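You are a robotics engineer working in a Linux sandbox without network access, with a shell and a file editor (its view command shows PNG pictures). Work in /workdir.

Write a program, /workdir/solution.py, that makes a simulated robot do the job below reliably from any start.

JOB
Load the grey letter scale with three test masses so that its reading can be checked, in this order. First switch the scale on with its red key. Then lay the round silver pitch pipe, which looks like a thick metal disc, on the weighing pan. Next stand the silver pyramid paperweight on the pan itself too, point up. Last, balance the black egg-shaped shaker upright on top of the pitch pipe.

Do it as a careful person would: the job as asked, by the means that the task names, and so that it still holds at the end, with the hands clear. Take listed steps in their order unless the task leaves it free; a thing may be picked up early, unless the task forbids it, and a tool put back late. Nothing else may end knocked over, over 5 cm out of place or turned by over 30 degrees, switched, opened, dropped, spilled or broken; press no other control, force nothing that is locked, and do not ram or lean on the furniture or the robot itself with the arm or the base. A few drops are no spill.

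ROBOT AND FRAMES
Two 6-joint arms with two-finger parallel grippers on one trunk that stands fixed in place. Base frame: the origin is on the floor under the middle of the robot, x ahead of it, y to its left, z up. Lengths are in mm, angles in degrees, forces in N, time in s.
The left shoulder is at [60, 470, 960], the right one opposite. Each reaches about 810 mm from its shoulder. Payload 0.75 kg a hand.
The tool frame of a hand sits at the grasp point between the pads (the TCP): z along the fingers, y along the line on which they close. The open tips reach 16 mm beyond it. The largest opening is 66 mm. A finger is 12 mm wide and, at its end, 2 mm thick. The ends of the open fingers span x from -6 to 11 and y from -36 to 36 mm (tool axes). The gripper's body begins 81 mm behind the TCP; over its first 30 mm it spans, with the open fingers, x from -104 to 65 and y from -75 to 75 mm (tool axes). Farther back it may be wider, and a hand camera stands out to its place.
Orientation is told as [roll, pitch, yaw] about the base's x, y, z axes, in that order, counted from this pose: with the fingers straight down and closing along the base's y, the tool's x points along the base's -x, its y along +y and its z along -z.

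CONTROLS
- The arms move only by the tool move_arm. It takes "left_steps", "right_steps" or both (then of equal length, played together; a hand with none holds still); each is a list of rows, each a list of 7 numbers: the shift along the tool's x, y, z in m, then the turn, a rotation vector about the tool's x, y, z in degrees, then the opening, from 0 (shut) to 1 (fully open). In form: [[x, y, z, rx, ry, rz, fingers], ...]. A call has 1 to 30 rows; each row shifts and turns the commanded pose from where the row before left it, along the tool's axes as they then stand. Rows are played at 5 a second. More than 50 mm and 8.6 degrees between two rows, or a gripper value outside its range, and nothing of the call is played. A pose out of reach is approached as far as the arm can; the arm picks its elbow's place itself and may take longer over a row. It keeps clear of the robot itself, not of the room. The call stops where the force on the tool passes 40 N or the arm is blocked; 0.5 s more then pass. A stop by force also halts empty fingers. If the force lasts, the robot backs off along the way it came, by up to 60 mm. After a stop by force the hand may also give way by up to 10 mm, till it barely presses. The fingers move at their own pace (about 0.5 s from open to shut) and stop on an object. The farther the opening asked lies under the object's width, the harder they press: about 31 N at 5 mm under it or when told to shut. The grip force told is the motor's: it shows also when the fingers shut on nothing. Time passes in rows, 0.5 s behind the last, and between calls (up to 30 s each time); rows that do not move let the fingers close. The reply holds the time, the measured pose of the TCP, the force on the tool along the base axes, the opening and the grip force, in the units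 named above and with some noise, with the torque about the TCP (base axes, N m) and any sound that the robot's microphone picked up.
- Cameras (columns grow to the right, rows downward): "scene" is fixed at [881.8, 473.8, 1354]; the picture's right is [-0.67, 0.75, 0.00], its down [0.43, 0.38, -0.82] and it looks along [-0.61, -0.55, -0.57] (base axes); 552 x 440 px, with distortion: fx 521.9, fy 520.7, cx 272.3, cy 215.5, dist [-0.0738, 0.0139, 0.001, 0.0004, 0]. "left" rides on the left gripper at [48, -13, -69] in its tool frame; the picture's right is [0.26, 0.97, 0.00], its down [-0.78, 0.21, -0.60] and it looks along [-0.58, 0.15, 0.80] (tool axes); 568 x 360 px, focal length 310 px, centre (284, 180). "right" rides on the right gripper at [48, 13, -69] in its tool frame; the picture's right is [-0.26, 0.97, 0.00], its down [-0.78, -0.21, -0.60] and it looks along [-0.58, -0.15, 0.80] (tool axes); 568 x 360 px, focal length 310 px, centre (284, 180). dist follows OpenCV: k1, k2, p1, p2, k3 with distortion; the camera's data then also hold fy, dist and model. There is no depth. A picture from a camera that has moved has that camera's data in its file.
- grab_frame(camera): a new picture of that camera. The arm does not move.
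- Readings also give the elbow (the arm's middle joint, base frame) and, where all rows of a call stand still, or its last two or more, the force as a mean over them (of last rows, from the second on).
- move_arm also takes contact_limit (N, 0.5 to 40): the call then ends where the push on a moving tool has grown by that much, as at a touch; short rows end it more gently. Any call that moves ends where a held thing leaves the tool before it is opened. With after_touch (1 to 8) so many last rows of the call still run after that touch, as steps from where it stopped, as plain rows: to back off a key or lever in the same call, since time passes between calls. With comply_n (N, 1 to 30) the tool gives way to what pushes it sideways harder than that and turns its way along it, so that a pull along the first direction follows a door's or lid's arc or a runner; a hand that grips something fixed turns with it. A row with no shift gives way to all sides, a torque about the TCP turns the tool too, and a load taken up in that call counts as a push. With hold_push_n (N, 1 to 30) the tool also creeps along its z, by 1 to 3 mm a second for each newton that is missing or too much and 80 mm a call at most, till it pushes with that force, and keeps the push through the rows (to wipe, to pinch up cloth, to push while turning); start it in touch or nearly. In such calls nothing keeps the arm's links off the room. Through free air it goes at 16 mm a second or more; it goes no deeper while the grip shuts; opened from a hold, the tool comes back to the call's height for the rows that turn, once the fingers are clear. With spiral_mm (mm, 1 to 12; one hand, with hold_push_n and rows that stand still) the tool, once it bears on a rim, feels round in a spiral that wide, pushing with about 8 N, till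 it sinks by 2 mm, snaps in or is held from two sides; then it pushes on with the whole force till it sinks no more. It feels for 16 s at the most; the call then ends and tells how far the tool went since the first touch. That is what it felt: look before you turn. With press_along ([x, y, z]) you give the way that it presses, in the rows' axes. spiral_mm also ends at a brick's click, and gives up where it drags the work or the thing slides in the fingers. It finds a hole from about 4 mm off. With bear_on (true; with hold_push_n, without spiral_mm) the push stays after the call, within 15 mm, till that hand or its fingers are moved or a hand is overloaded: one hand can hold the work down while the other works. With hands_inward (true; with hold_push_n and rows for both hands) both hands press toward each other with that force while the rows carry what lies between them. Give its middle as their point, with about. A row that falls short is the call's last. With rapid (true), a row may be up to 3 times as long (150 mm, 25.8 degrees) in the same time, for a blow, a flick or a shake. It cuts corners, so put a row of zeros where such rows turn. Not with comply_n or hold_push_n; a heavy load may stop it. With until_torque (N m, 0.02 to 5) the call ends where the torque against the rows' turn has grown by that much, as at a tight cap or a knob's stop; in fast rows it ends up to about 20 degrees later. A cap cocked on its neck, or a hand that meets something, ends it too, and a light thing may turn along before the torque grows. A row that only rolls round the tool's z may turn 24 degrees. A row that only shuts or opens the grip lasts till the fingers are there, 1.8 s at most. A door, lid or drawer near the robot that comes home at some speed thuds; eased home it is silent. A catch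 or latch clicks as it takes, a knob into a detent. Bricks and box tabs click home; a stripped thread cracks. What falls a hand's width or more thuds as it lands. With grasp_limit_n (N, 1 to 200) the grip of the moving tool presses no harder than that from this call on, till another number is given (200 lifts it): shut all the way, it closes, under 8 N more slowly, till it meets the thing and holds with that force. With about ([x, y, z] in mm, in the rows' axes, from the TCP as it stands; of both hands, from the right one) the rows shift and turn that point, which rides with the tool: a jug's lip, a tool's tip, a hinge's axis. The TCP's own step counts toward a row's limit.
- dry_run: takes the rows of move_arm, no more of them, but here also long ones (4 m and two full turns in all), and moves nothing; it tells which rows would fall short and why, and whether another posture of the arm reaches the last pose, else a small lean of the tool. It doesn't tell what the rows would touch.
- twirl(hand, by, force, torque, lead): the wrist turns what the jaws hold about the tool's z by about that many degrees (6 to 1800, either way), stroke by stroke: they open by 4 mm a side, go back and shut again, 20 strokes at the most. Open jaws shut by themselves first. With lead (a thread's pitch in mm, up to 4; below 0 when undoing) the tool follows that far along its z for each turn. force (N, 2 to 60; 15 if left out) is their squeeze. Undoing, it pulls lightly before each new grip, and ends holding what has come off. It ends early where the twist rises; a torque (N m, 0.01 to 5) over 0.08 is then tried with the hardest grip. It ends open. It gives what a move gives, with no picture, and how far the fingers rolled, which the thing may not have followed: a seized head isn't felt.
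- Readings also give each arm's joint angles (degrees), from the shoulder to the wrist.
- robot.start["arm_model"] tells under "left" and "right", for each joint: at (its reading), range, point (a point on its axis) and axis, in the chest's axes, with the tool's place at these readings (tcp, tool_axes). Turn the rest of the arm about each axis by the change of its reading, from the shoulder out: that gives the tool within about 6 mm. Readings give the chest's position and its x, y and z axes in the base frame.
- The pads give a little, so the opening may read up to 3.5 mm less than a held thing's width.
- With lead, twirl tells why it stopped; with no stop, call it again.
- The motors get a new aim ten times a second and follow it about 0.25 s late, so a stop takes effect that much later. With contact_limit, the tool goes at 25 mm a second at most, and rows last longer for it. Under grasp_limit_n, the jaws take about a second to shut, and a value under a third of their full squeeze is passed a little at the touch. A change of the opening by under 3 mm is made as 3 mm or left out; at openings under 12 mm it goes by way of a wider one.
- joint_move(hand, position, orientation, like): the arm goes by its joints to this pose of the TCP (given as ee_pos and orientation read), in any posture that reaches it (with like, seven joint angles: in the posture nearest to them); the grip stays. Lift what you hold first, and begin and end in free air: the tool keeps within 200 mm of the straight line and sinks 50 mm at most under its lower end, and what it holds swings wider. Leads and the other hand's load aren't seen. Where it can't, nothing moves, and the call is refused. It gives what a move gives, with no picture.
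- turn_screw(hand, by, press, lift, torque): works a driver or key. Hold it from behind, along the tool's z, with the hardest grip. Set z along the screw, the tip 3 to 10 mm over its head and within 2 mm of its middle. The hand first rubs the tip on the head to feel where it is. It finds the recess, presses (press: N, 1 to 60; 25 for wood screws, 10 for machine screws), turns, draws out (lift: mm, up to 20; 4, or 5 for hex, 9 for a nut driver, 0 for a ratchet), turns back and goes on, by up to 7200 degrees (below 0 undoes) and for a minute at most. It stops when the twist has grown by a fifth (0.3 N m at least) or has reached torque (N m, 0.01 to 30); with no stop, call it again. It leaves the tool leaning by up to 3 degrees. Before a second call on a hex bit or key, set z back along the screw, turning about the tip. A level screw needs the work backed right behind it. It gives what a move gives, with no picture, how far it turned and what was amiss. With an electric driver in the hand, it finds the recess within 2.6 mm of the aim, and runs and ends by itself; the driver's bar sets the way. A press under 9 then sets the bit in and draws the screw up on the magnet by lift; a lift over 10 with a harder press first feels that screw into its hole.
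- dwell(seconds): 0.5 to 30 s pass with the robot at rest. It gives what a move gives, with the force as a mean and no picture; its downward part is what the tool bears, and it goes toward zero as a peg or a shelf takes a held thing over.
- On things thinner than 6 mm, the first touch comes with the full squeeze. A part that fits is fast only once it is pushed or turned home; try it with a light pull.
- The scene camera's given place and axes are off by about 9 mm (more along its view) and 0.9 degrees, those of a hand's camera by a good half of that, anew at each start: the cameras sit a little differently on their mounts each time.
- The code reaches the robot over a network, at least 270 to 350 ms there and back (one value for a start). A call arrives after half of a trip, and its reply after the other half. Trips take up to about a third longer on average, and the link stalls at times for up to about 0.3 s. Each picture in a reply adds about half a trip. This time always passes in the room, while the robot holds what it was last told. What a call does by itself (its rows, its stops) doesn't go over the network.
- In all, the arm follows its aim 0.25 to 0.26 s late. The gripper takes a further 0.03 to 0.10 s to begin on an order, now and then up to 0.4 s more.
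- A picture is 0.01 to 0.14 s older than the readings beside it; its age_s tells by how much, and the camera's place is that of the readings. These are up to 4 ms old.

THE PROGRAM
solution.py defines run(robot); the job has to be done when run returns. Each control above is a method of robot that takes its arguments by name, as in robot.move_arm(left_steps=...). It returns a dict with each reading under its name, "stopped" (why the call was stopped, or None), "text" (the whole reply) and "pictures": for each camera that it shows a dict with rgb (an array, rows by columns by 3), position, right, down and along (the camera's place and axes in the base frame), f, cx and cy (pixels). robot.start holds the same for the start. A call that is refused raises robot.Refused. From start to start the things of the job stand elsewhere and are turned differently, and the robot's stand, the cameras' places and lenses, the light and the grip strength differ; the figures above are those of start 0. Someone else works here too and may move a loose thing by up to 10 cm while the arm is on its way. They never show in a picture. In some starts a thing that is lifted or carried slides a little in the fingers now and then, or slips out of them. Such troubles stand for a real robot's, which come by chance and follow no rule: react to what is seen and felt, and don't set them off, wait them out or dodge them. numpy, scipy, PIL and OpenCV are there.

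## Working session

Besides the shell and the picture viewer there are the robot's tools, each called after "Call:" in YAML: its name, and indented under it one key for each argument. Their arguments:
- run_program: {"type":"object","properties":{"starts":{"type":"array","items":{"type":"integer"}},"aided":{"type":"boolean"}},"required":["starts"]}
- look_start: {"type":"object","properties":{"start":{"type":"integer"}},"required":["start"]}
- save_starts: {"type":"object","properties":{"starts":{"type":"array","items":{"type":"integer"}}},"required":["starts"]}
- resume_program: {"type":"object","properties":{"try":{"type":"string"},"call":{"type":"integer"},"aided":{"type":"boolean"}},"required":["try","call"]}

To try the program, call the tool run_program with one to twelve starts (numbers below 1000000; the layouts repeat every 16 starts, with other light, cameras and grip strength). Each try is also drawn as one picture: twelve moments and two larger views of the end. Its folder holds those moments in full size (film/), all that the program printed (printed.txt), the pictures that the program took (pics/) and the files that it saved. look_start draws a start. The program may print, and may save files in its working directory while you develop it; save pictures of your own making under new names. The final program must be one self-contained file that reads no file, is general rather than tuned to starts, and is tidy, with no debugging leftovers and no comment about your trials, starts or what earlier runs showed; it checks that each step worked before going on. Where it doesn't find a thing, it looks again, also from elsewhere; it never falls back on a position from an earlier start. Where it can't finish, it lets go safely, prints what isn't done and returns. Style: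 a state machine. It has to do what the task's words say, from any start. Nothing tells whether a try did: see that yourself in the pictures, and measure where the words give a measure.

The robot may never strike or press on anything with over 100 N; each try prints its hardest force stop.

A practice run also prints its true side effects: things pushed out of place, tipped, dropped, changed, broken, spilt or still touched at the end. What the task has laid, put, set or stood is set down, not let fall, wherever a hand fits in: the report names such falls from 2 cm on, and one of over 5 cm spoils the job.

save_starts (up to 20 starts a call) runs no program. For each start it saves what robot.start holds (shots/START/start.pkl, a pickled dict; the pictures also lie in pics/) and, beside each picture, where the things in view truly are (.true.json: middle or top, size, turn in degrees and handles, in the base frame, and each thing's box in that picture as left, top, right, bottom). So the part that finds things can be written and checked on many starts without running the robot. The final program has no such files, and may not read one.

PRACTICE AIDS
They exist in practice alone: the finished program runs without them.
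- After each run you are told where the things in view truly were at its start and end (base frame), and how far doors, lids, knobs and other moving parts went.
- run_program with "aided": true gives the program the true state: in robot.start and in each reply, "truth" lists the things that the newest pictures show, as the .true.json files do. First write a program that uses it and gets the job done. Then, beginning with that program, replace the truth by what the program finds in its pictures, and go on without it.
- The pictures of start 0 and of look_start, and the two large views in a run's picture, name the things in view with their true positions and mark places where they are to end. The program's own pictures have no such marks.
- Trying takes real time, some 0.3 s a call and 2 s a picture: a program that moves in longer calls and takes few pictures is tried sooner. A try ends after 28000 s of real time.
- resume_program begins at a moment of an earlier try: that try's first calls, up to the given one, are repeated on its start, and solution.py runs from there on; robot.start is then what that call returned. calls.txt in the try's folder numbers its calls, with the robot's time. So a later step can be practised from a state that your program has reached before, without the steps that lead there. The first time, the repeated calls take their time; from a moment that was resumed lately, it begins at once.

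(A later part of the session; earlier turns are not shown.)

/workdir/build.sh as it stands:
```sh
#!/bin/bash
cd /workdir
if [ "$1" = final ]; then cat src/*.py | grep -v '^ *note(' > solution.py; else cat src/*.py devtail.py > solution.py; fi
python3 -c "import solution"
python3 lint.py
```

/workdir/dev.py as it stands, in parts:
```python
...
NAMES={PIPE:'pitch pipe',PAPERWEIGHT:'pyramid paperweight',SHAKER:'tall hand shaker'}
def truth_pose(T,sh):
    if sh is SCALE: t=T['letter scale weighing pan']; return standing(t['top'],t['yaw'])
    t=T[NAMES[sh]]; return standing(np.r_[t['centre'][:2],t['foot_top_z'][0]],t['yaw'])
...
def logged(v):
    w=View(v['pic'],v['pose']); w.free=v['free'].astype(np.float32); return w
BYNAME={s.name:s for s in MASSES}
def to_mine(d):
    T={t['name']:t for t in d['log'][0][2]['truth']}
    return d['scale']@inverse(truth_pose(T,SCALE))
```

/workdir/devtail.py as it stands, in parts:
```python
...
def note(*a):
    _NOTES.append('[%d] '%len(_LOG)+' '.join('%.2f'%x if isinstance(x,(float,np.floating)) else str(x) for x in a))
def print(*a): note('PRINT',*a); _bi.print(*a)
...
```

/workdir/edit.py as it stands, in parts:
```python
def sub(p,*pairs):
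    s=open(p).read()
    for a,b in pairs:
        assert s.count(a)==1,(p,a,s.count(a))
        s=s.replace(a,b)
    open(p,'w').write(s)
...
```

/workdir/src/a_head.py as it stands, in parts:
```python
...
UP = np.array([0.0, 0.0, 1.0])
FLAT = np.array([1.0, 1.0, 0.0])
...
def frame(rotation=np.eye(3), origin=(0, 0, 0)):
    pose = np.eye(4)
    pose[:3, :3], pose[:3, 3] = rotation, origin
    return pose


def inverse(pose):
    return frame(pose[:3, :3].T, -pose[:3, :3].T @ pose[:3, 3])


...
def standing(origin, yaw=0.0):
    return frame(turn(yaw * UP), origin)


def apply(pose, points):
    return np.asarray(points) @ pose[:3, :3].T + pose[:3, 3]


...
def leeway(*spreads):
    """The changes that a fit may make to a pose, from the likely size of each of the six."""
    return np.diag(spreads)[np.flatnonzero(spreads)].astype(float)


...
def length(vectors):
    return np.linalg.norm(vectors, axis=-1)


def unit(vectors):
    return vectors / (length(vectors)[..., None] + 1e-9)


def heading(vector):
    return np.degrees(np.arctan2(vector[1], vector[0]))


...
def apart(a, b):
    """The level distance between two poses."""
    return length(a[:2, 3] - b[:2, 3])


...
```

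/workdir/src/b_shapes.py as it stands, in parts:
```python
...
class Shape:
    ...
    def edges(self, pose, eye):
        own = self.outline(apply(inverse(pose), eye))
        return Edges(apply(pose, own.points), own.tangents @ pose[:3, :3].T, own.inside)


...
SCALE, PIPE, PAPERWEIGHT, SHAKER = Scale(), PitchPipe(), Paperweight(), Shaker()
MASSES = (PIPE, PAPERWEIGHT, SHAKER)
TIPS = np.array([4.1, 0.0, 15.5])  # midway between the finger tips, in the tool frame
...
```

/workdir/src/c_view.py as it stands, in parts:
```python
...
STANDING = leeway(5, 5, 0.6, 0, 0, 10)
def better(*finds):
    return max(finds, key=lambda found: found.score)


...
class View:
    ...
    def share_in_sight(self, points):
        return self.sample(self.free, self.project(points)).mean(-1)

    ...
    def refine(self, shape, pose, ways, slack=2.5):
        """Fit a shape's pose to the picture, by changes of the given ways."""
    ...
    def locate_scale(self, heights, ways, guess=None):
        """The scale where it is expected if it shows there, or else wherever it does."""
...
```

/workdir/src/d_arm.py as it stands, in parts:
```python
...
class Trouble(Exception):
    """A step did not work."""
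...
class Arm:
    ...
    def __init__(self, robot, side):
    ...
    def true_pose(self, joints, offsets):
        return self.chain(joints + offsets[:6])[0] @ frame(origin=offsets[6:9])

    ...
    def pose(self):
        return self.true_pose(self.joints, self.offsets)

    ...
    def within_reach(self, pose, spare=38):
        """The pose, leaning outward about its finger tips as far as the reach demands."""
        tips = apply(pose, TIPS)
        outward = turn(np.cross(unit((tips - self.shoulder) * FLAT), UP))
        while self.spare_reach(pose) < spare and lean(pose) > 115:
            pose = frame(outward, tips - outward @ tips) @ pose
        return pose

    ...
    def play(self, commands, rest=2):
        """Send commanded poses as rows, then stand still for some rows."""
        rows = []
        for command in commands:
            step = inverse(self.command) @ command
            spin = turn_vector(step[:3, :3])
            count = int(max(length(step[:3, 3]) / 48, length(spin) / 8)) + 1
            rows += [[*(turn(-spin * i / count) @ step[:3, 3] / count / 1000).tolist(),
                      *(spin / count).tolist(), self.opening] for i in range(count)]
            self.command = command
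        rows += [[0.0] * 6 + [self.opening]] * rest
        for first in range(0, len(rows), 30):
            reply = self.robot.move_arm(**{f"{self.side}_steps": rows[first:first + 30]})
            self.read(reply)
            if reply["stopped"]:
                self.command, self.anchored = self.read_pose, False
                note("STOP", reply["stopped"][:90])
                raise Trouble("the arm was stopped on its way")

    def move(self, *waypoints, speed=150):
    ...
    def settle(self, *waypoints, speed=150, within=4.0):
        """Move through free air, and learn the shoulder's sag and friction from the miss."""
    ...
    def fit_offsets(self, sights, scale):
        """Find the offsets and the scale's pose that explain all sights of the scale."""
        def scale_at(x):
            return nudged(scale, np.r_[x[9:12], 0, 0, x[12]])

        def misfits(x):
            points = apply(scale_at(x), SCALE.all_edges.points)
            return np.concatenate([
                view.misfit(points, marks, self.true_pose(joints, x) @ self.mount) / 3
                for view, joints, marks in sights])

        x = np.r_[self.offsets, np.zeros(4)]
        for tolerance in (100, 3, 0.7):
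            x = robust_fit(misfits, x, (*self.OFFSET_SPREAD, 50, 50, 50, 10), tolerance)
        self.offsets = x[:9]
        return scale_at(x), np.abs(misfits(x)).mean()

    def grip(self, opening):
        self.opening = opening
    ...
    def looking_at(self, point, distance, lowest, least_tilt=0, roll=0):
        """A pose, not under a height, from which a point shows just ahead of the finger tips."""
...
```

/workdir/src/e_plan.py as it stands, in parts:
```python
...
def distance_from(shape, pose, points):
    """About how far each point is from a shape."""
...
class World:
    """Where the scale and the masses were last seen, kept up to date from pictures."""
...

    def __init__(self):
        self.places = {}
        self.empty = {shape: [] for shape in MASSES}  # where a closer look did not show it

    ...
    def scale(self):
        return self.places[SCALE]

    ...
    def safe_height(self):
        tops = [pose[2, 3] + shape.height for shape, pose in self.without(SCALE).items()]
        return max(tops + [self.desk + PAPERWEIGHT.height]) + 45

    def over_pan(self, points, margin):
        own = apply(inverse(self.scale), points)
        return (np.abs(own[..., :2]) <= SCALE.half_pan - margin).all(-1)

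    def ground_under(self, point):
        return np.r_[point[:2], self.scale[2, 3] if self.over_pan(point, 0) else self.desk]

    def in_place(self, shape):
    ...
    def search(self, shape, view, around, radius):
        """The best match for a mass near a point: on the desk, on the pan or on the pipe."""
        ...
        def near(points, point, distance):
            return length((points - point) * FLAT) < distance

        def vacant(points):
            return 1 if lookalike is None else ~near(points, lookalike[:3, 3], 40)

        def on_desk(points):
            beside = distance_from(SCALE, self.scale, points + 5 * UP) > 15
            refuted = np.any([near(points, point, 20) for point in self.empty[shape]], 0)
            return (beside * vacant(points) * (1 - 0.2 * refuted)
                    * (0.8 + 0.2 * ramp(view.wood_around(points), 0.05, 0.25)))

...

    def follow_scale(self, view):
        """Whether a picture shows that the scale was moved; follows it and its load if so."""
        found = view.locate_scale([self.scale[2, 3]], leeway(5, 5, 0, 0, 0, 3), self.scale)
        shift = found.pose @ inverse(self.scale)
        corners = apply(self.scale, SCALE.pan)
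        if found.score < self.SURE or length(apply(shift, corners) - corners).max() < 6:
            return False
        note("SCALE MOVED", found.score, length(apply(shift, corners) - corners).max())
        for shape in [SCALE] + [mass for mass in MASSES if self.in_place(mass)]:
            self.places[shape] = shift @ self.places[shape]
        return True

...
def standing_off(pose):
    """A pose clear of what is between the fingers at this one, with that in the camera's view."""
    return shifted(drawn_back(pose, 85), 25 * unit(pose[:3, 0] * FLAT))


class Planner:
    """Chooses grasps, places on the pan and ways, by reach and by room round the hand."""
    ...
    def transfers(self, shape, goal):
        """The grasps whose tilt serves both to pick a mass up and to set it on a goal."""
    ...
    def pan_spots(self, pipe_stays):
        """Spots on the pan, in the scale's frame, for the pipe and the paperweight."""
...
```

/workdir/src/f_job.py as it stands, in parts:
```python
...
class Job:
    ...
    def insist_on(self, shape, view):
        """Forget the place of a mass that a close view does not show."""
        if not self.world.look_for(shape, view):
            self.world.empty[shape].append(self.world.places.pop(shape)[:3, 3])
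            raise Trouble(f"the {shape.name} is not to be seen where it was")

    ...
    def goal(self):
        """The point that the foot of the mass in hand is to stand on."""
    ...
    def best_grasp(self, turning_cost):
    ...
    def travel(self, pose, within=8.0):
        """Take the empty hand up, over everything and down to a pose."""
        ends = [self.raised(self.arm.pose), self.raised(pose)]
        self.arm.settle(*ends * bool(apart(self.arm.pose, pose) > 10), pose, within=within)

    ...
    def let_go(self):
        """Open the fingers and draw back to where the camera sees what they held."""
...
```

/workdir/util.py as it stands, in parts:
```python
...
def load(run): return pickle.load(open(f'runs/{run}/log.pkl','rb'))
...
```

```bash
cd /workdir && cat src/f_job.py; cat devtail.py; cat n.sh; cat edit.py; cat dev.py
```

```text
# ---------------------------------------------------------------------------- the job

class Job:
    """The state machine.  Each state is a method that returns the next state.

    make_room -> find_scale -> calibrate -> survey -> choose, which leads on to
        switch_on                                           while the display is blank,
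        [seek ->] approach -> take -> carry -> set_down     for the first mass not yet in place,
        final_check -> finish                               when all is done.
    A state that raises Trouble leads to recover, which frees the hand and goes back to choose.
    """
    PATIENCE = 16  # setbacks before the job is given up
    CALIBRATION_LOOKS = ((330, -20, 0), (300, 0, 20), (260, -20, -20), (220, 0, -10),
                         (220, -15, 15))  # distance, tilt, roll

    def __init__(self, robot):
        self.robot = robot
        self.arms = [Arm(robot, side) for side in ("left", "right")]
        self.arm, self.planner = self.arms[0], None
        self.world = World()
        self.scene_pose = camera_pose(robot.start["pictures"]["scene"])
        self.switched_on = self.checked = False
        self.loaded = set()  # the masses that were set down and then seen in their place
        self.spots = {}
        self.mass = self.grasp = None
        self.held = self.grip_gap = None  # the mass's pose in the tool frame, and the opening
        self.retreats = 0  # setbacks with the mass in hand; it is put back at the first
        self.blocked = []  # masses with the yaw at which the fingers met something
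        self.setbacks = 0

    def run(self):
        state = self.make_room
        while state:
            note("STATE", state.__name__)
            try:
                state = state()
            except (Trouble, self.robot.Refused) as trouble:
                print(f"Setback: {trouble}")
                self.setbacks += 1
                state = self.recover if self.setbacks <= self.PATIENCE + 4 else None
        self.report()

    # ---- states

    def make_room(self):
        """Draw both hands back, out of the scene camera's way."""
        for self.arm in self.arms:
            self.arm.anchor()
            self.park()
        return self.find_scale

    def find_scale(self):
        """Find the scale roughly, and choose the arm that is nearer to it."""
        heights = self.arm.shoulder[2] + np.arange(-300, 0, 8.0)
        for view in self.views_of_the_room():
            found = view.locate_scale(heights, leeway(20, 20, 20, 2, 2, 5))
            if found.score >= World.SURE:
                scale = standing(found.pose[:3, 3], heading(found.pose[:3, 0]))
                self.world.places[SCALE] = scale
                display = apply(scale, SCALE.display.mean(0))
                self.arm = min(self.arms, key=lambda arm: length(display - arm.shoulder))
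                return self.calibrate
        raise Trouble("the letter scale is nowhere to be seen")

    def calibrate(self):
        """Look at the scale from several sides, to learn where it and the hand truly are."""
        arm, world = self.arm, self.world
        pictures, sights, misfit = [], [], np.inf
        for distance, tilt, roll in self.CALIBRATION_LOOKS:
            arm.settle(arm.looking_at(apply(world.scale, (0, -45, 0)), distance,
                                      world.safe_height() + 15, tilt, roll), within=20)
            pictures.append(arm.picture())
            arm.mount = calibrate_mount(pictures, arm.told_mount, arm.gap)
            view = arm.view(pictures[-1])
            found = view.locate_scale(world.scale[2, 3] + np.arange(-60, 61, 6.0),
                                      leeway(20, 20, 20, 5, 5, 5), world.scale)
            note("scale", found.score)
            if found.score > 0.8:
                sights.append((view, arm.joints, view.marks(SCALE.edges(found.pose, view.eye), 2)))
                guess = standing(found.pose[:3, 3], heading(found.pose[:3, 0]))
                world.places[SCALE], misfit = arm.fit_offsets(sights, guess)
        note("calib", arm.offsets, misfit, arm.mount[:3, 3] - arm.told_mount[:3, 3])
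        if len(sights) < 3 or misfit > 0.5:
            raise Trouble("the hand's views of the scale do not agree")
        self.planner = Planner(arm, world)
        return self.survey

    def survey(self):
        """Set the scene camera's pose right by the scale, and find the masses with it."""
        world = self.world
        self.park()
        view = self.scene_view()
        found = view.locate_scale(world.scale[2, 3] + np.arange(-48, 49, 12.0),
                                  leeway(20, 20, 20, 0.5, 0.5, 5))
        if found.score >= World.SURE and apart(found.pose, world.scale) < 45:
            view.pose = self.scene_pose = world.scale @ inverse(found.pose) @ self.scene_pose
        finds = {shape: world.search(shape, view, world.scale[:3, 3], 400) for shape in MASSES}
        for shape in sorted(MASSES, key=lambda shape: -finds[shape].score):
            score, pose = finds[shape]
            note(shape.name, score, pose[:3, 3])
            if score >= World.LIKELY and all(apart(pose, other) > 40 for other in
                                             world.without(SCALE, shape).values()):
                world.places[shape] = pose
        return self.choose

    def choose(self):
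        """Go on with the first step that is not done."""
        self.mass = None
        if not self.switched_on:
            return self.switch_on
        self.loaded = {shape for shape in self.loaded if self.world.in_place(shape)}
        for self.mass in MASSES:
            if self.mass not in self.world.places:
                return self.seek
        for self.mass in MASSES:
            if self.mass not in self.loaded:
                if self.mass is not SHAKER:
                    self.spots = self.planner.pan_spots(PIPE in self.loaded)
                    note(self.spots.values())
                return self.approach
        return self.final_check

    def switch_on(self):
        """Press the red key with the shut fingers, unless the display shows a reading."""
        arm, world = self.arm, self.world
        if not self.display_lit():
            key = apply(world.scale, SCALE.key)
            axes = hand_axes(heading(key - arm.shoulder), 0)
            over = arm.within_reach(frame(axes, key + 15 * UP - axes @ TIPS), 35)
            arm.opening = 0.0
            self.travel(over, within=2.5)
            if world.follow_scale(arm.view()):
                raise Trouble("the letter scale was moved")
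            arm.move(shifted(over, -12 * UP), speed=30)
            arm.press(key[2])
            note("pressed", arm.tips - key)
            arm.move(shifted(over, 15 * UP), speed=60)
            self.rise()
            arm.grip(1.0)
            if not self.display_lit():
                raise Trouble("the display stayed blank")
        self.switched_on = True
        return self.choose

    def seek(self):
        """Look for a mass whose place is not known."""
        world = self.world
        for view, least in self.views_of_the_desk():
            found = world.search(self.mass, view, world.scale[:3, 3], 450)
            note("seek", found.score, found.pose[:3, 3])
            if found.score >= least:
                world.places[self.mass] = found.pose
                return self.choose
        raise Trouble(f"the {self.mass.name} is nowhere to be seen")

    def approach(self):
        """Bring the hand over the mass, and see that all is still where it was."""
        shape, world = self.mass, self.world
        place = world.places[shape]
        self.grasp = self.best_grasp(turning_cost=0.01)
        self.travel(self.arm.within_reach(standing_off(self.grasp_pose())))
        world.observe(self.scene_view(), but=shape)
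        view = self.arm.view()
        world.observe(view, but=shape)
        self.insist_on(shape, view)
        if apart(world.places[shape], place) > 15:
            raise Trouble(f"the {shape.name} is not where it was")
        self.grasp = self.best_grasp(turning_cost=0.4)
        if abs(wrap(self.grasp.yaw - self.arm.yaw)) > 20:
            self.travel(self.arm.within_reach(standing_off(self.grasp_pose())))
        return self.take

    def take(self):
        """Go down round the mass with a look at each stage, and grip it."""
        arm, shape, world = self.arm, self.mass, self.world
        for rise in [shape.height + 4] * (shape is not PIPE) + [26] * 3:
            place = world.places[shape]
            arm.settle(drawn_back(self.grasp_pose(), rise), speed=80, within=5)
            self.insist_on(shape, arm.view())
            if apart(world.places[shape], place) > 8:
                raise Trouble(f"the {shape.name} is not where it was")
            note("off", apply(inverse(self.grasp_pose()), arm.tips)[1])
            if rise == 26 and abs(apply(inverse(self.grasp_pose()), arm.tips)[1]) < 1.2:
                break
        pose = self.grasp_pose()
        tips = apply(pose, TIPS)
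        arm.move(drawn_back(pose, 6), pose, speed=30)
        arm.lower(tips[2], -2 if shape is SHAKER else 8)
        note("down", arm.tips - tips)
        if arm.tips[2] > tips[2] + 5:
            self.blocked.append((shape, self.grasp.yaw))
            raise Trouble(f"the fingers did not get down beside the {shape.name}")
        arm.grip(0.0)
        found = arm.view().refine(shape, world.places[shape], STANDING, 4)
        note("grip", arm.gap, found.score, found.pose[:3, 3] - world.places[shape][:3, 3])
        if abs(arm.gap + 1.5 - 2 * shape.profile[:, 0].max()) > 4:
            raise Trouble(f"the fingers did not close on the {shape.name}")
        if found.score >= World.LIKELY:
            world.places[shape] = found.pose
        self.held, self.grip_gap = inverse(arm.pose) @ world.places[shape], arm.gap
        self.retreats = 0
        return self.carry

    def carry(self):
        """Carry the mass stage by stage, and plan anew whenever it has slid."""
        end = self.planner.set_down_pose(self.mass, self.held, self.goal())
        for stage in self.planner.way(self.mass, self.held, end):
            self.arm.settle(stage, speed=60, within=5)
            if self.has_slid():
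                return self.carry
        return self.set_down

    def set_down(self):
        """Lower the mass till it is borne, let go, and see whether it stands in its place."""
        arm, shape, world = self.arm, self.mass, self.world
        goal = self.goal()
        for view in (self.scene_view(), arm.view()):
            view.hide(view.project(apply(arm.pose @ self.held, mass_balls(shape)[:, :3])), 8)
            world.observe(view, but=shape)
        if length(self.goal() - goal) > 6:
            return self.carry
        end = shifted(arm.pose, goal - (arm.pose @ self.held)[:3, 3])
        arm.move(shifted(end, 6 * UP), end, speed=25)
        if not arm.lower(apply(end, TIPS)[2], 30 if self.retreats else 11):
            raise Trouble(f"nothing bore the {shape.name} where it was to stand")
        note("placed", arm.pose[:3, 3] - end[:3, 3])
        self.let_go()
        self.insist_on(shape, arm.view())
        if self.retreats:
            raise Trouble(f"the {shape.name} was put back for a new grip")
        if not world.in_place(shape):
            raise Trouble(f"the {shape.name} does not stand in its place")
        self.loaded.add(shape)
        return self.choose

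    def final_check(self):
        """See once more that the display is lit and that the load stands."""
        world = self.world
        self.switched_on = self.display_lit()
        for shape in (PAPERWEIGHT, SHAKER):
            foot = world.places[shape][:3, 3]
            self.travel(self.arm.looking_at(foot, 200, world.safe_height(), -15))
            self.insist_on(shape, self.arm.view())
        self.checked = self.switched_on and all(map(world.in_place, MASSES))
        if not self.checked:
            raise Trouble("the last look showed the job undone")
        return self.finish

    def recover(self):
        """Put down what the hand holds and get it clear; then try again or give up."""
        arm = self.arm
        if self.held is not None:
            self.retreats += 1
            if arm.gap > 5 and self.retreats == 1:
                return self.carry
            if arm.gap > 5 and self.retreats <= 3:
                ground = self.world.ground_under(apply(arm.pose, self.held[:3, 3]))
                self.world.places[self.mass] = standing(ground)
                return self.set_down
            self.let_go()
        elif self.planner and arm.pose[2, 3] < self.world.safe_height() - 45:
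            arm.move(arm.within_reach(drawn_back(arm.pose, 50)), speed=60)
        arm.grip(1.0)
        if not arm.anchored:
            arm.anchor()
        if self.setbacks >= self.PATIENCE:
            return self.finish
        return self.choose if self.planner else self.make_room

    def finish(self):
        self.park()

    # ---- looking

    def scene_view(self):
        view = View(self.robot.grab_frame(camera="scene")["pictures"]["scene"], self.scene_pose)
        for arm in self.arms * bool(self.planner):
            view.hide_arm(arm)
        return view

    def views_of_the_room(self):
        """A view by the scene camera, then views by each hand from high up."""
        yield self.scene_view()
        for self.arm in self.arms:
            shoulder = self.arm.shoulder
            for bearing, reach in grid((20, 50, -10), (380, 560)):
                point = apply(standing(shoulder, -np.sign(shoulder[1]) * bearing), (reach, 0, -150))
                self.arm.settle(self.arm.looking_at(point, 350, shoulder[2] + 90, -20), within=20)
                view = self.arm.view()
                self.park()
                yield view

    def views_of_the_desk(self):
        """Views round the scale, each with the score that a find needs in it."""
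        world = self.world
        self.park()
        scene = self.scene_view()
        yield scene, World.SURE
        for point in apply(world.scale, np.r_[[(0, 0, 0)], ring(190, 0, 6), ring(330, 0, 9)]):
            if length((point - self.arm.shoulder) * FLAT) < 820 and point[0] > 230:
                self.travel(self.arm.looking_at(point, 280, world.safe_height() + 60, -20))
                yield self.arm.view(), World.SURE
        yield scene, 0.45

    def display_lit(self):
        arm, world = self.arm, self.world
        for roll in (0, 30, -30):
            point = apply(world.scale, SCALE.display.mean(0) + (10, 0, 0))
            self.travel(arm.looking_at(point, 200, world.safe_height(), -15, roll))
            view = arm.view()
            world.observe(view)
            found = view.refine(SCALE, world.scale, STANDING, 4)
            contrast = view.display_contrast(found.pose)
            note("display", found.score, contrast)
            if found.score >= World.LIKELY and contrast is not None:
                return contrast > 0.2
            world.follow_scale(self.scene_view())
        raise Trouble("the display cannot be seen")

    def insist_on(self, shape, view):
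        """Forget the place of a mass that a close view does not show."""
        if not self.world.look_for(shape, view):
            self.world.empty[shape].append(self.world.places.pop(shape)[:3, 3])
            raise Trouble(f"the {shape.name} is not to be seen where it was")

    def has_slid(self):
        """Follow the held mass by the opening and by the camera; tells whether it has slid."""
        arm, shape = self.arm, self.mass
        if arm.gap <= 5:
            raise Trouble(f"the {shape.name} slipped out of the fingers")
        before = arm.pose @ self.held
        if arm.gap < self.grip_gap - 1.5:
            radii, levels = shape.profile[:0:-1].T
            slide = (np.interp(arm.gap / 2 + 0.7, radii, levels)
                     - apply(inverse(self.held), TIPS)[2])
            self.held, self.grip_gap = self.held @ frame(origin=-slide * UP), arm.gap
            note("BIG SLIDE", arm.gap, slide)
            if apart(before, self.world.places[shape]) < apart(before, standing(self.goal())):
                self.retreats = max(self.retreats, 1)
            return True
        view = arm.view()
        guess = view.best_of(shape, [before], grid([0], [0], np.arange(0, -14, -1.0)), 1.2).pose
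        stayed = view.refine(shape, before, leeway(0, 0, 2, 0, 0, 0), 1.5)
        found = view.refine(shape, guess, leeway(0, 0, 2, 0, 0, 0), 1.5)
        note("hold", arm.gap, stayed.score, found.score, "%.1f" % (found.pose[2, 3] - before[2, 3]), apply(inverse(self.world.scale), before[:3, 3]).round().astype(int))
        if found.score < max(0.45, stayed.score - 0.02) or before[2, 3] - found.pose[2, 3] < 2.5:
            return False
        self.held = inverse(arm.pose) @ found.pose
        note("SLID")
        return True

    # ---- moving

    def goal(self):
        """The point that the foot of the mass in hand is to stand on."""
        world = self.world
        if self.held is not None and self.retreats:
            return world.places[self.mass][:3, 3]
        if self.mass is SHAKER:
            return apply(world.places[PIPE], PIPE.height * UP)
        return apply(world.scale, self.spots[self.mass])

    def grasp_pose(self):
        return grasp_pose(self.mass, self.world.places[self.mass], self.grasp.yaw, self.grasp.tilt)

    def best_grasp(self, turning_cost):
        def cost(grasp):
            blocked = sum(shape is self.mass and abs(wrap(grasp.yaw - yaw)) < 30
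                          for shape, yaw in self.blocked)
            return grasp.cost + turning_cost * abs(wrap(grasp.yaw - self.arm.yaw)) + 60 * blocked

        grasps = self.planner.transfers(self.mass, self.goal())
        if not grasps:
            raise Trouble(f"the {self.mass.name} is out of reach")
        note("grasp", self.mass.name, np.round(min(grasps, key=cost)).astype(int))
        return min(grasps, key=cost)

    def raised(self, pose):
        rise = max(self.world.safe_height() - pose[2, 3], 0)
        return self.arm.within_reach(shifted(pose, rise * UP))

    def rise(self):
        self.arm.settle(self.raised(self.arm.pose), within=20)

    def travel(self, pose, within=8.0):
        """Take the empty hand up, over everything and down to a pose."""
        ends = [self.raised(self.arm.pose), self.raised(pose)]
        self.arm.settle(*ends * bool(apart(self.arm.pose, pose) > 10), pose, within=within)

    def park(self):
        arm = self.arm
        outward = unit((arm.pose[:3, 3] - arm.shoulder) * FLAT)
        rest = frame(hand_axes(heading(outward), 0), arm.shoulder + 250 * outward + 150 * UP)
        if length(rest[:3, 3] - arm.pose[:3, 3]) > 40:
            clear = self.raised(arm.pose) if self.planner else arm.pose
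            arm.settle(arm.within_reach(shifted(clear, 30 * UP)), rest, within=30)

    def let_go(self):
        """Open the fingers and draw back to where the camera sees what they held."""
        arm = self.arm
        place = arm.pose @ self.held
        self.world.places[self.mass] = standing(place[:3, 3], heading(place[:3, 0]))
        self.held = None
        arm.grip(1.0)
        pose = arm.pose
        arm.move(shifted(pose, 5 * UP), arm.within_reach(drawn_back(pose, 80), 12), speed=60)
        arm.settle(arm.within_reach(standing_off(pose)), within=10)

    def report(self):
        steps = {"the letter scale is not switched on": self.switched_on,
                 "the pitch pipe is not on the pan": PIPE in self.loaded,
                 "the paperweight is not on the pan": PAPERWEIGHT in self.loaded,
                 "the shaker is not on the pitch pipe": SHAKER in self.loaded,
                 "the last look has not confirmed the load": self.checked}
        undone = [step for step, done in steps.items() if not done]
        print("Not done: " + "; ".join(undone) if undone else "The scale is on and loaded.")


def run(robot):
    Job(robot).run()


# ======== development recorder (not part of the final program)
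import pickle as _pk, traceback as _tb, builtins as _bi
_LOG=[]; _VIEWS=[]; _NOTES=[]; _JOB=[None]; _TRUTH={}
np.set_printoptions(linewidth=200,suppress=True,precision=1)
def note(*a):
    _NOTES.append('[%d] '%len(_LOG)+' '.join('%.2f'%x if isinstance(x,(float,np.floating)) else str(x) for x in a))
def print(*a): note('PRINT',*a); _bi.print(*a)
class _Rec:
    def __init__(s,r): s._r=r; s.start=r.start; s.Refused=r.Refused; _LOG.append(('start',{},r.start,None)); s._t(r.start)
    def _t(s,r):
        for t in r.get('truth') or []: _TRUTH[t['name']]=t
    def __getattr__(s,n):
        def f(**k):
            r=getattr(s._r,n)(**k); s._t(r); j=_JOB[0]
            _LOG.append((n,k,r,None if j is None or j.arm.command is None else dict(cmd=j.arm.command,sag=j.arm.sag.copy(),fr=j.arm.friction.copy(),drift=j.arm.drift.copy(),off=j.arm.offsets.copy(),held=j.held,mass=j.mass and j.mass.name)))
            extra=[l for l in r['text'].split('\n') if not l.startswith(('left','right','time','chest','taken','stops so','stopped in'))]
            if extra and n!='dry_run': note('TEXT',extra)
            return r
        return f
_vi=View.__init__
def _init(s,picture,pose):
    _vi(s,picture,pose); j=_JOB[0]
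    if picture['rgb'].dtype==np.uint8:
        import sys
        fr=sys._getframe(1); names=[]
        while fr and len(names)<5: names.append(fr.f_code.co_name); fr=fr.f_back
        _VIEWS.append((s,picture,len(_LOG),dict(_TRUTH),{k.name:v.copy() for k,v in j.world.places.items()},names,j.mass and j.mass.name))
View.__init__=_init
def run(robot):
    j=_JOB[0]=Job(_Rec(robot))
    try: j.run()
    except Exception: print(_tb.format_exc()[-700:])
    finally:
        _pk.dump(dict(log=_LOG,views=[dict(pic=p,pose=v.pose,free=v.free>0,call=c,truth=t,places=pl,by=by,mass=m) for v,p,c,t,pl,by,m in _VIEWS],scale=j.world.places.get(SCALE),side=j.arm and j.arm.side,mount=j.arm and j.arm.mount),open('log.pkl','wb'))
        open('notes.txt','w').write('\n'.join(_NOTES)+'\n')
#!/bin/bash
# compact notes: n.sh run [grep -v pattern]
cat /workdir/runs/$1/notes.txt | grep -v -E "${2:-^$}" | sed -E 's/^\[[0-9]*\] (sunk|key) / /; s/^\[[0-9]*\] (look|scale|else|off|hold|grasp|down|grip)/\1/; s/pitch pipe/pipe/; s/paperweight/pyr/; s/STATE /#/' | tr '\n' ';' | sed 's/  */ /g; s/\[ /[/g'; echo
def sub(p,*pairs):
    s=open(p).read()
    for a,b in pairs:
        assert s.count(a)==1,(p,a,s.count(a))
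        s=s.replace(a,b)
    open(p,'w').write(s)
def block(p,a,b,new):
    s=open(p).read(); i=s.index(a); j=s.index(b,i+len(a)) if b else len(s)
    open(p,'w').write(s[:i]+new+s[j:])
import json,pickle,time,sys,glob
from util import *
exec(''.join(open(n).read() for n in sorted(glob.glob('src/*.py'))))
np.set_printoptions(linewidth=200,suppress=True,precision=2)
NAMES={PIPE:'pitch pipe',PAPERWEIGHT:'pyramid paperweight',SHAKER:'tall hand shaker'}
def truth_pose(T,sh):
    if sh is SCALE: t=T['letter scale weighing pan']; return standing(t['top'],t['yaw'])
    t=T[NAMES[sh]]; return standing(np.r_[t['centre'][:2],t['foot_top_z'][0]],t['yaw'])
def overlay(v,sh,pose,S=280,mm=50):
    c=apply(pose,[0,0,sh.height*.4]); k=S/2/(mm*v.pixels_per_mm(c)); u=v.project(c)
    A=np.array([[k,0,S/2-k*u[0]],[0,k,S/2-k*u[1]]]); im=cv2.warpAffine(v.image,A,(S,S),flags=cv2.INTER_CUBIC)
    im=(255*(np.clip(im,0,255)/255)**.7).astype(np.uint8)
    for p in v.project(sh.edges(pose,v.eye).points): cv2.circle(im,tuple(((A@np.r_[p,1])*16).round().astype(int)),14,(0,255,0),-1,cv2.LINE_AA,4)
    return im
def scene_view(s):
    d=pickle.load(open(f'shots/{s}/start.pkl','rb')); T={t['name']:t for t in json.load(open(f'shots/{s}/pics/000_scene.true.json'))['things']}
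    p=d['pictures']['scene']; v=View(p,camera_pose(p))
    f=v.refine(SCALE,v.find_scale(np.arange(700,950,12.)).pose,(20,20,20,.7,.7,5),8); S=truth_pose(T,SCALE)
    v.pose=S@inverse(f.pose)@v.pose
    return v,T
def logged(v):
    w=View(v['pic'],v['pose']); w.free=v['free'].astype(np.float32); return w
BYNAME={s.name:s for s in MASSES}
def to_mine(d):
    T={t['name']:t for t in d['log'][0][2]['truth']}
    return d['scale']@inverse(truth_pose(T,SCALE))
```

```bash
cd /workdir && cat > tmp/k.py <<'E'
from dev import *
for s in range(0,36):
    d=pickle.load(open(f'shots/{s}/start.pkl','rb')); T={t['name']:t for t in json.load(open(f'shots/{s}/pics/000_scene.true.json'))['things']}
    p=d['pictures']['scene']
    print(s,np.round(p['position']).astype(int),[ (n[:6],np.round(t.get('centre',t.get('top'))[:2]).astype(int).tolist()) for n,t in T.items() if 'key' not in n and 'display' not in n and 'pan' not in n] if s<16 else '')
E
OMP_NUM_THREADS=1 python3 - < tmp/k.py; ls runs | tail -20
```

```text
0 [ 882  474 1354] [('pitch ', [378, -20]), ('pyrami', [653, 121]), ('tall h', [509, 249]), ('letter', [525, 49]), ('letter', [632, -226]), ('intern', [685, -144]), ('intern', [724, -209])]
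1 [ 746  475 1498] [('pitch ', [375, -19]), ('pyrami', [666, 148]), ('tall h', [432, 300]), ('letter', [465, 103]), ('letter', [586, -166]), ('intern', [635, -81]), ('intern', [676, -144]), ('letter', [666, -268]), ('intern', [691, -38]), ('paper ', [336, -320])]
2 [ 604  433 1569] [('pitch ', [350, 20]), ('pyrami', [584, 194]), ('tall h', [395, 268]), ('letter', [476, 113]), ('letter', [625, -142]), ('intern', [664, -53]), ('intern', [712, -111]), ('certif', [617, 334]), ('intern', [716, -5]), ('letter', [715, -236])]
3 [ 711  146 1535] [('pitch ', [291, -332]), ('pyrami', [577, -567]), ('tall h', [691, -276]), ('letter', [431, -434]), ('intern', [414, -684]), ('letter', [319, -706]), ('intern', [396, -757]), ('intern', [483, -695]), ('letter', [299, -835])]
4 [ 897  -12 1503] [('pitch ', [357, -167]), ('pyrami', [619, -416]), ('tall h', [617, -289]), ('letter', [354, -588]), ('intern', [450, -568]), ('intern', [431, -641]), ('letter', [332, -717]), ('letter', [473, -318]), ('intern', [519, -581]), ('intern', [600, -650])]
5 [-151  325 1477] [('pitch ', [318, 87]), ('pyrami', [547, 245]), ('tall h', [472, 322]), ('letter', [474, 130]), ('letter', [603, -135]), ('intern', [649, -49]), ('certif', [631, 339]), ('intern', [693, -111]), ('intern', [705, -5]), ('letter', [686, -236]), ('paper ', [358, -297])]
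6 [ 844  518 1377] [('pitch ', [318, 20]), ('pyrami', [655, 94]), ('tall h', [492, 180]), ('letter', [543, 19])]
7 [1176 -115 1941] [('pitch ', [278, -223]), ('pyrami', [558, -408]), ('tall h', [549, -138]), ('intern', [400, -533]), ('intern', [383, -607]), ('letter', [416, -283]), ('letter', [305, -557]), ('intern', [470, -545]), ('letter', [286, -685]), ('intern', [553, -611]), ('intern', [557, -660])]
8 [ 681  409 1539] [('pitch ', [396, -24]), ('pyrami', [623, 159]), ('tall h', [551, 209]), ('letter', [484, 90]), ('letter', [615, -174]), ('intern', [661, -87]), ('certif', [638, 301]), ('intern', [705, -149]), ('paper ', [372, -338]), ('letter', [699, -273])]
9 [ 761  540 1426] [('pitch ', [326, 46]), ('pyrami', [522, 252]), ('tall h', [439, 323]), ('certif', [612, 340]), ('letter', [468, 121]), ('outgoi', [697, 503]), ('letter', [612, -136]), ('intern', [653, -47])]
10 [ 627  550 1507] [('pitch ', [416, 3]), ('pyrami', [664, 166]), ('tall h', [579, 256]), ('letter', [538, 91]), ('certif', [702, 295]), ('paper ', [204, -311])]
11 [ 783 -316 1570] [('pitch ', [274, -284]), ('pyrami', [569, -406]), ('tall h', [558, -219]), ('intern', [389, -532]), ('intern', [371, -605]), ('letter', [294, -554]), ('intern', [458, -544]), ('letter', [407, -282]), ('letter', [273, -682]), ('intern', [541, -611]), ('intern', [545, -659])]
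12 [ 786 -370 1572] [('pitch ', [290, -212]), ('pyrami', [546, -440]), ('tall h', [558, -172]), ('letter', [417, -317]), ('intern', [379, -565]), ('letter', [283, -580]), ('intern', [356, -637]), ('letter', [253, -706]), ('intern', [448, -582])]
13 [ 803  529 1344] [('pitch ', [455, -61]), ('pyrami', [608, 193]), ('tall h', [460, 189]), ('letter', [543, 48])]
14 [ 704 1022 1506] [('pitch ', [337, 57]), ('pyrami', [630, 189]), ('tall h', [496, 325]), ('letter', [507, 120]), ('letter', [642, -142]), ('intern', [686, -55]), ('intern', [731, -116]), ('paper ', [401, -310]), ('intern', [740, -10]), ('letter', [728, -240])]
15 [ 920 -143 1442] [('pitch ', [266, -197]), ('pyrami', [578, -290]), ('tall h', [467, -78]), ('letter', [330, -645]), ('intern', [421, -560]), ('letter', [432, -235]), ('intern', [433, -486]), ('work r', [131, -665]), ('letter', [340, -515]), ('intern', [503, -492]), ('intern', [591, -553])]
16 [ 618  590 1422] 
17 [ 696  482 1522] 
18 [ 775  574 1326] 
19 [1097 -297 1344] 
20 [ 968 -435 1444] 
21 [ 803  646 1812] 
22 [ 858  266 1560] 
23 [-245 -366 1444] 
24 [ 938  580 1734] 
25 [ 654  543 1482] 
26 [1105  608 1643] 
27 [ 899 -102 1466] 
28 [1237 -294 1601] 
29 [ 832  735 1679] 
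30 [1028  571 1747] 
31 [ 655   84 1591] 
32 [ 772  347 1557] 
33 [ 296  710 1356] 
34 [ 870  484 1841] 
35 [ 987 -195 1489] 
005_start1
005_start15
005_start6
006_start6
007_start7
008_start7
009_start0
009_start10
009_start6
009_start8
010_start7
011_start10
011_start6
012_start10
013_start1
013_start13
013_start14
013_start2
013_start3
013_start5
```

```bash
cd /workdir && cat > tmp/k.py <<'E'
from dev import *
for run in ['013_start1','013_start3','013_start13','013_start14','013_start2']:
    d=pickle.load(open(f'runs/{run}/log.pkl','rb')); M=to_mine(d); out=[]
    for i,v in enumerate(d['views']):
        if 'calibrate' in v['by'] or 'letter scale' not in v['places'] or 'has_slid' in v['by']: continue
        w=logged(v); S=v['places']['letter scale']
        f=w.locate_scale([S[2,3]],leeway(5,5,0,0,0,3),S)
        c=apply(S,SCALE.pan); sh=length(apply(f.pose@inverse(S),c)-c).max()
        if f.score>.55 and sh>3: out.append('%d%s %s s%.2f d%.0f in%.2f'%(i,'S' if w.distortion.any() else 'H',v['by'][1],f.score,sh,w.share_in_sight(apply(f.pose,SCALE.all_edges.points))))
    print(run,out)
E
OMP_NUM_THREADS=1 python3 - < tmp/k.py
```

```text
013_start1 []
013_start3 []
013_start13 ['39H approach s0.73 d4 in0.46', '40H take s0.67 d5 in0.43', '50H approach s0.58 d5 in0.37', '51H take s0.74 d5 in0.48', '61H approach s0.66 d4 in0.41', '76H approach s0.87 d3 in0.59']
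013_start14 ['46H approach s0.81 d12 in0.66', '72S set_down s0.92 d12 in0.88']
013_start2 ['38H take s0.60 d6 in0.41']
```

```bash
cd /workdir && cat > tmp/k2.py <<'E'
from dev import *
for run in ['013_start1','013_start3','013_start13','013_start2']:
    d=pickle.load(open(f'runs/{run}/log.pkl','rb')); M=to_mine(d); out=[]
    print(run)
    for i,v in enumerate(d['views']):
        if 'pitch pipe' not in v['places']: continue
        t=M@truth_pose(v['truth'],PIPE); S=d['scale']
        if abs(t[2,3]-S[2,3])>2 or v['mass']=='pitch pipe' and 'has_slid' in v['by']: continue
        w=logged(v)
        if w.distortion.any(): continue
        e=PIPE.edges(t,w.eye); sh=w.share_in_sight(e.points)
        if sh<.5: continue
        f=w.refine(PIPE,v['places']['pitch pipe'],STANDING,5)
        ray=unit(t[:3,3]-w.eye)
        if f.score>.55: print('  ',i,v['by'][1],v['mass'],'belief err',(v['places']['pitch pipe']-t)[:3,3].round(1),'fit %.2f'%f.score,(f.pose-t)[:3,3].round(1),'in %.2f'%sh,'ray',ray.round(1))
    T={t['name']:t for t in d['views'][-1]['truth'].values()}
    print('  end off',(M@truth_pose(T,SHAKER)-M@truth_pose(T,PIPE))[:3,3].round(1))
E
OMP_NUM_THREADS=1 python3 - < tmp/k2.py
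```

```text
013_start1
   44 set_down pitch pipe belief err [ 0.3  0.6 -0.6] fit 0.84 [ 1.6 -0.3 -1.9] in 1.00 ray [ 0.3 -0.2 -0.9]
   58 set_down paperweight belief err [0.3 0.7 1.4] fit 0.79 [-0.2 -1.7 -0.7] in 1.00 ray [ 0.  -0.8 -0.6]
  end off [ 1.  0. 16.]
013_start3
   36 set_down pitch pipe belief err [-0.3 -1.  -0.9] fit 0.71 [ 0.2 -0.3  0.3] in 1.00 ray [ 0.4  0.  -0.9]
  end off [ 4.  1. 16.]
013_start13
   37 set_down pitch pipe belief err [ 2.9 -2.9 -0.4] fit 0.56 [ 4.7 -4.1 -1.3] in 1.00 ray [ 0.6 -0.5 -0.6]
   74 set_down paperweight belief err [ 3.5 -3.6  0.1] fit 0.76 [ 1.6 -2.9 -1.2] in 0.82 ray [ 0.1 -0.8 -0.6]
   91 final_check shaker belief err [ 3.5 -2.6  0.1] fit 0.55 [ 2.1 -2.2 -0.8] in 0.65 ray [ 0.3 -0.5 -0.8]
  end off [ 5.9 -4.1 16. ]
013_start2
   35 set_down pitch pipe belief err [-0.1 -1.1 -3.8] fit 0.78 [ 1.7 -2.5 -4.1] in 1.00 ray [ 0.3 -0.2 -0.9]
  end off [ 1. -1. 16.]
```

```bash
cd /workdir && grep -h -o "STOP.*" runs/01[0-3]*/notes.txt | sort | uniq -c; grep -h -A3 "STOP" runs/013_start13/notes.txt | cut -c1-330 | head -20; grep -h -B1 "STOP" runs/013_start14/notes.txt | cut -c1-400 | head
```

```text
      1 STOP stopped in row 3 (left hand): the held thing left the tool; the commanded pose is now the 
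      1 STOP stopped in row 5 (left hand): the held thing left the tool; the commanded pose is now the 
      2 STOP stopped in row 6 (left hand): the held thing left the tool; the commanded pose is now the 
[81] STOP stopped in row 6 (left hand): the held thing left the tool; the commanded pose is now the 
[81] PRINT Setback: the arm was stopped on its way
[81] STATE recover
[81] STATE carry
--
[121] STOP stopped in row 6 (left hand): the held thing left the tool; the commanded pose is now the 
[121] PRINT Setback: the arm was stopped on its way
[121] STATE recover
[121] STATE carry
[47] STATE carry
[48] STOP stopped in row 5 (left hand): the held thing left the tool; the commanded pose is now the 
```

```bash
cd /workdir && cat > tmp/k.py <<'E'
from dev import *
for run in ['013_start1','013_start13','013_start14','012_start10','011_start10']:
    d=pickle.load(open(f'runs/{run}/log.pkl','rb')); M=to_mine(d); L=d['log']; side=d['side']; desk=d['scale'][2,3]-33
    for i,(n,k,r,st) in enumerate(L):
        if r.get('stopped') and 'left the tool' in r['stopped']:
            print(run,i,st and st.get('mass'),'gap',L[i-1][2][side+'_finger_gap'],r[side+'_finger_gap'],'heard',r.get('heard'),'z',L[i-1][2][side+'_ee_pos'][2],r[side+'_ee_pos'][2],'t',L[i-1][2]['time'],r['time'])
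            if st and st.get('mass'):
              for j in (i-1,i,i+1):
                T={t['name']:t for t in L[j][2].get('truth') or []}; t=T.get(NAMES[BYNAME[st['mass']]])
                if t: print('    ',j,L[j][0],t['centre'],t['foot_top_z'],t.get('tilt'))
E
OMP_NUM_THREADS=1 python3 - < tmp/k.py
```

```text
013_start1 52 pitch pipe gap 58.1 0.0 heard None z 855.0 863.4 t 97.4 99.3
     51 move_arm [319.0, 57.0, 844.0] [835.0, 853.0] 1
     52 move_arm [324.0, 55.0, 808.0] [800.0, 816.0] 0
     53 move_arm [324.0, 55.0, 808.0] [800.0, 816.0] 0Traceback (most recent call last):
  File "<stdin>", line 6, in <module>
KeyError: 'left_finger_gap'
```

```bash
cd /workdir && cat > t_slip.py <<'E'
from dev import *
for run in sys.argv[1:]:
    d=pickle.load(open(f'runs/{run}/log.pkl','rb')); L=d['log']; side=d['side']
    for i,(n,k,r,st) in enumerate(L):
        if r.get('stopped') and 'left the tool' in r['stopped']:
            print(run,i,st and st.get('mass'),'gap',r[side+'_finger_gap'],'heard',r.get('heard'),'z',r[side+'_ee_pos'][2],'t',r['time'])
            if st and st.get('mass'):
              for j in (i-1,i,i+1):
                T={t['name']:t for t in L[j][2].get('truth') or []}; t=T.get(NAMES[BYNAME[st['mass']]])
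                if t: print('    ',j,L[j][0],t['centre'],t['foot_top_z'],t.get('tilt'))
E
OMP_NUM_THREADS=1 python3 t_slip.py 013_start13 013_start14 012_start10
```

```text
013_start13 80 paperweight gap 18.1 heard None z 858.9 t 133.7
     79 grab_frame [609.0, 193.0, 831.0] [795.0, 867.0] 0
     80 move_arm [607.0, 198.0, 831.0] [794.0, 868.0] 1
     81 move_arm [615.0, 193.0, 831.0] [795.0, 867.0] 0
013_start13 120 paperweight gap 16.3 heard None z 862.8 t 198.0
     119 grab_frame [607.0, 195.0, 831.0] [795.0, 867.0] 0
     120 move_arm [608.0, 192.0, 832.0] [794.0, 869.0] 2
     121 move_arm [616.0, 186.0, 831.0] [795.0, 867.0] 0
013_start14 47 pitch pipe gap 0.0 heard None z 869.1 t 83.0
     46 grab_frame [335.0, 55.0, 816.0] [807.0, 824.0] 0
     47 move_arm [339.0, 62.0, 815.0] [807.0, 823.0] 0
     48 move_arm [339.0, 62.0, 815.0] [807.0, 823.0] 0
```

```bash
cd /workdir && cat > tmp/e.py <<'E'
from edit import *
sub('src/d_arm.py',
('''                raise Trouble("the arm was stopped on its way")
''','''                raise Trouble("the load slipped" if "left the tool" in reply["stopped"]
                              else "the arm was stopped on its way")
'''),
('''        self.offsets = x[:9]
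''','''        self.offsets = x[:9]
        for view, joints, _ in sights:
            view.pose = self.true_pose(joints, x) @ self.mount
'''))
sub('src/e_plan.py',
('''    def ground_under(self, point):
        return np.r_[point[:2], self.scale[2, 3] if self.over_pan(point, 0) else self.desk]
''','''    def ground_under(self, shape, foot):
        """The point on the desk, the pan or the pipe that a mass would come down on."""
        if shape is SHAKER and PIPE in self.places:
            top = apply(self.places[PIPE], PIPE.height * UP)
            if length((foot - top) * FLAT) < PIPE.radius:
                return np.r_[foot[:2], top[2]]
        return np.r_[foot[:2], self.scale[2, 3] if self.over_pan(foot, 0) else self.desk]

    def bears(self, shape, foot):
        """Whether a foot is down on level ground."""
        level = self.over_pan(foot, 15) or distance_from(SCALE, self.scale, foot[None])[0] > 25
        return level and foot[2] < self.ground_under(shape, foot)[2] + 6
'''),
('''    def follow_scale(self, view):''','''    def follow_scale(self, view, least=20):'''),
('''length(apply(shift, corners) - corners).max() < 6:''','''length(apply(shift, corners) - corners).max() < least:'''))
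sub('src/f_job.py',
('''        self.switched_on = self.checked = False
''','''        self.overviews = []
        self.switched_on = self.checked = False
'''),
('''        self.planner = Planner(arm, world)
''','''        self.planner, self.overviews = Planner(arm, world), [view for view, _, _ in sights[:3]]
'''),
('''        """Set the scene camera's pose right by the scale, and find the masses with it."""''',
 '''        """Set the scene camera's pose right by the scale, and find the masses in all views."""'''),
('''        finds = {shape: world.search(shape, view, world.scale[:3, 3], 400) for shape in MASSES}
''','''        finds = {shape: better(*(world.search(shape, each, world.scale[:3, 3], 400)
                                 for each in [view] + self.overviews)) for shape in MASSES}
'''),
('''                if self.mass is not SHAKER:
                    self.spots = self.planner.pan_spots(PIPE in self.loaded)
                    note(self.spots.values())
''','''                if self.mass is SHAKER:
                    self.inspect(PIPE)
                else:
                    self.spots = self.planner.pan_spots(PIPE in self.loaded)
'''),
('''            if world.follow_scale(arm.view()):''','''            if world.follow_scale(arm.view(), least=6):'''),
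('''        place = world.places[shape]
        self.grasp = self.best_grasp(turning_cost=0.01)
''','''        if not self.planner.transfers(shape, self.goal()):
            self.inspect(shape)
        place = world.places[shape]
        self.grasp = self.best_grasp(turning_cost=0.01)
'''),
('''        self.let_go()
        self.insist_on(shape, arm.view())
''','''        self.let_go()
'''),
('''        for shape in (PAPERWEIGHT, SHAKER):
            foot = world.places[shape][:3, 3]
            self.travel(self.arm.looking_at(foot, 200, world.safe_height(), -15))
            self.insist_on(shape, self.arm.view())
''','''        self.inspect(PAPERWEIGHT)
        self.inspect(SHAKER)
'''),
('''        arm = self.arm
        if self.held is not None:
            self.retreats += 1
            if arm.gap > 5 and self.retreats == 1:
                return self.carry
            if arm.gap > 5 and self.retreats <= 3:
                ground = self.world.ground_under(apply(arm.pose, self.held[:3, 3]))
                self.world.places[self.mass] = standing(ground)
                return self.set_down
            self.let_go()
        elif self.planner and arm.pose[2, 3] < self.world.safe_height() - 45:
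''','''        arm, world = self.arm, self.world
        if self.held is not None:
            self.retreats += 1
            self.follow_opening()
            foot = apply(arm.pose, self.held[:3, 3])
            if arm.gap > 5 and self.retreats <= 3 and not world.bears(self.mass, foot):
                if self.retreats == 1:
                    return self.carry
                world.places[self.mass] = standing(world.ground_under(self.mass, foot))
                return self.set_down
            self.let_go()
        elif self.planner and arm.pose[2, 3] < world.safe_height() - 45:
'''),
('''    def has_slid(self):''','''    def inspect(self, shape):
        """Look at a mass from above."""
        foot = self.world.places[shape][:3, 3]
        self.travel(self.arm.looking_at(foot, 200, self.world.safe_height(), -15))
        self.insist_on(shape, self.arm.view())

    def follow_opening(self):
        """Whether the fingers have closed on a thinner part of the held mass; follows it if so."""
        if self.arm.gap > self.grip_gap - 1.5:
            return False
        radii, levels = self.mass.profile[:0:-1].T
        level = np.interp(self.arm.gap / 2 + 1.5, radii, levels)
        slide = max(level - apply(inverse(self.held), TIPS)[2], 0)
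        self.held, self.grip_gap = self.held @ frame(origin=-slide * UP), self.arm.gap
        note("BIG SLIDE", self.arm.gap, slide)
        return True

    def has_slid(self):'''),
('''        if arm.gap < self.grip_gap - 1.5:
            radii, levels = shape.profile[:0:-1].T
            slide = (np.interp(arm.gap / 2 + 0.7, radii, levels)
                     - apply(inverse(self.held), TIPS)[2])
            self.held, self.grip_gap = self.held @ frame(origin=-slide * UP), arm.gap
            note("BIG SLIDE", arm.gap, slide)
''','''        if self.follow_opening():
'''),
('''        """Open the fingers and draw back to where the camera sees what they held."""
        arm = self.arm
        place = arm.pose @ self.held
        self.world.places[self.mass] = standing(place[:3, 3], heading(place[:3, 0]))
''','''        """Open the fingers, draw back and look at what they held."""
        arm = self.arm
        place = arm.pose @ self.held
        foot = self.world.ground_under(self.mass, place[:3, 3])
        self.world.places[self.mass] = standing(foot, heading(place[:3, 0]))
'''),
('''        arm.settle(arm.within_reach(standing_off(pose)), within=10)
''','''        arm.settle(arm.within_reach(standing_off(pose)), within=10)
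        self.insist_on(self.mass, arm.view())
'''))
sub('src/e_plan.py',
('''    def __init__(self):
        self.places = {}
''','''    def __init__(self, shoulders):
        self.shoulders = shoulders
        self.places = {}
'''),
('''            return (beside * vacant(points) * (1 - 0.2 * refuted)
''','''            in_reach = np.any([near(points, point, 830) for point in self.shoulders], 0)
            return (beside * in_reach * vacant(points) * (1 - 0.2 * refuted)
'''))
E
echo
```

```text
(no output)
```

```bash
cd /workdir && python3 - < tmp/e.py && cat > tmp/e2.py <<'E'
from edit import *
sub('src/e_plan.py',
('''    def __init__(self, shoulders):
        self.shoulders = shoulders
        self.places = {}
''','''    def __init__(self, scale, shoulder):
        self.places, self.shoulder = {SCALE: scale}, shoulder
'''),
('''            in_reach = np.any([near(points, point, 830) for point in self.shoulders], 0)
            return (beside * in_reach * vacant(points) * (1 - 0.2 * refuted)
''','''            return (beside * near(points, self.shoulder, 830) * vacant(points) * (1 - 0.2 * refuted)
'''))
sub('src/f_job.py',
('''        self.arm, self.planner = self.arms[0], None
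        self.world = World()
''','''        self.arm = self.arms[0]
        self.world = self.planner = None
'''),
('''                self.world.places[SCALE] = scale
''',''),
('''                return self.calibrate
''','''                self.world = World(scale, self.arm.shoulder)
                return self.calibrate
'''))
sub('devtail.py',
('for k,v in j.world.places.items()','for k,v in (j.world.places if j.world else {}).items()'),
('scale=j.world.places.get(SCALE)','scale=j.world and j.world.scale'))
E
python3 - < tmp/e2.py && ./build.sh
```

```text
name trouble 1097
unused set()
long [] lines 1495
```

```bash
cd /workdir && cat > tmp/e2.py <<'E'
from edit import *
sub('src/f_job.py',
('''                if self.mass is SHAKER:
                    self.inspect(PIPE)
                else:
                    self.spots = self.planner.pan_spots(PIPE in self.loaded)
''','''                if self.mass is not SHAKER:
                    self.spots = self.planner.pan_spots(PIPE in self.loaded)
                elif apart(self.world.places[SHAKER], self.world.places[PIPE]) > 55:
                    self.inspect(PIPE)
'''))
E
python3 - < tmp/e2.py && ./build.sh
```

```text
name trouble 1097
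unused set()
long [] lines 1495
```

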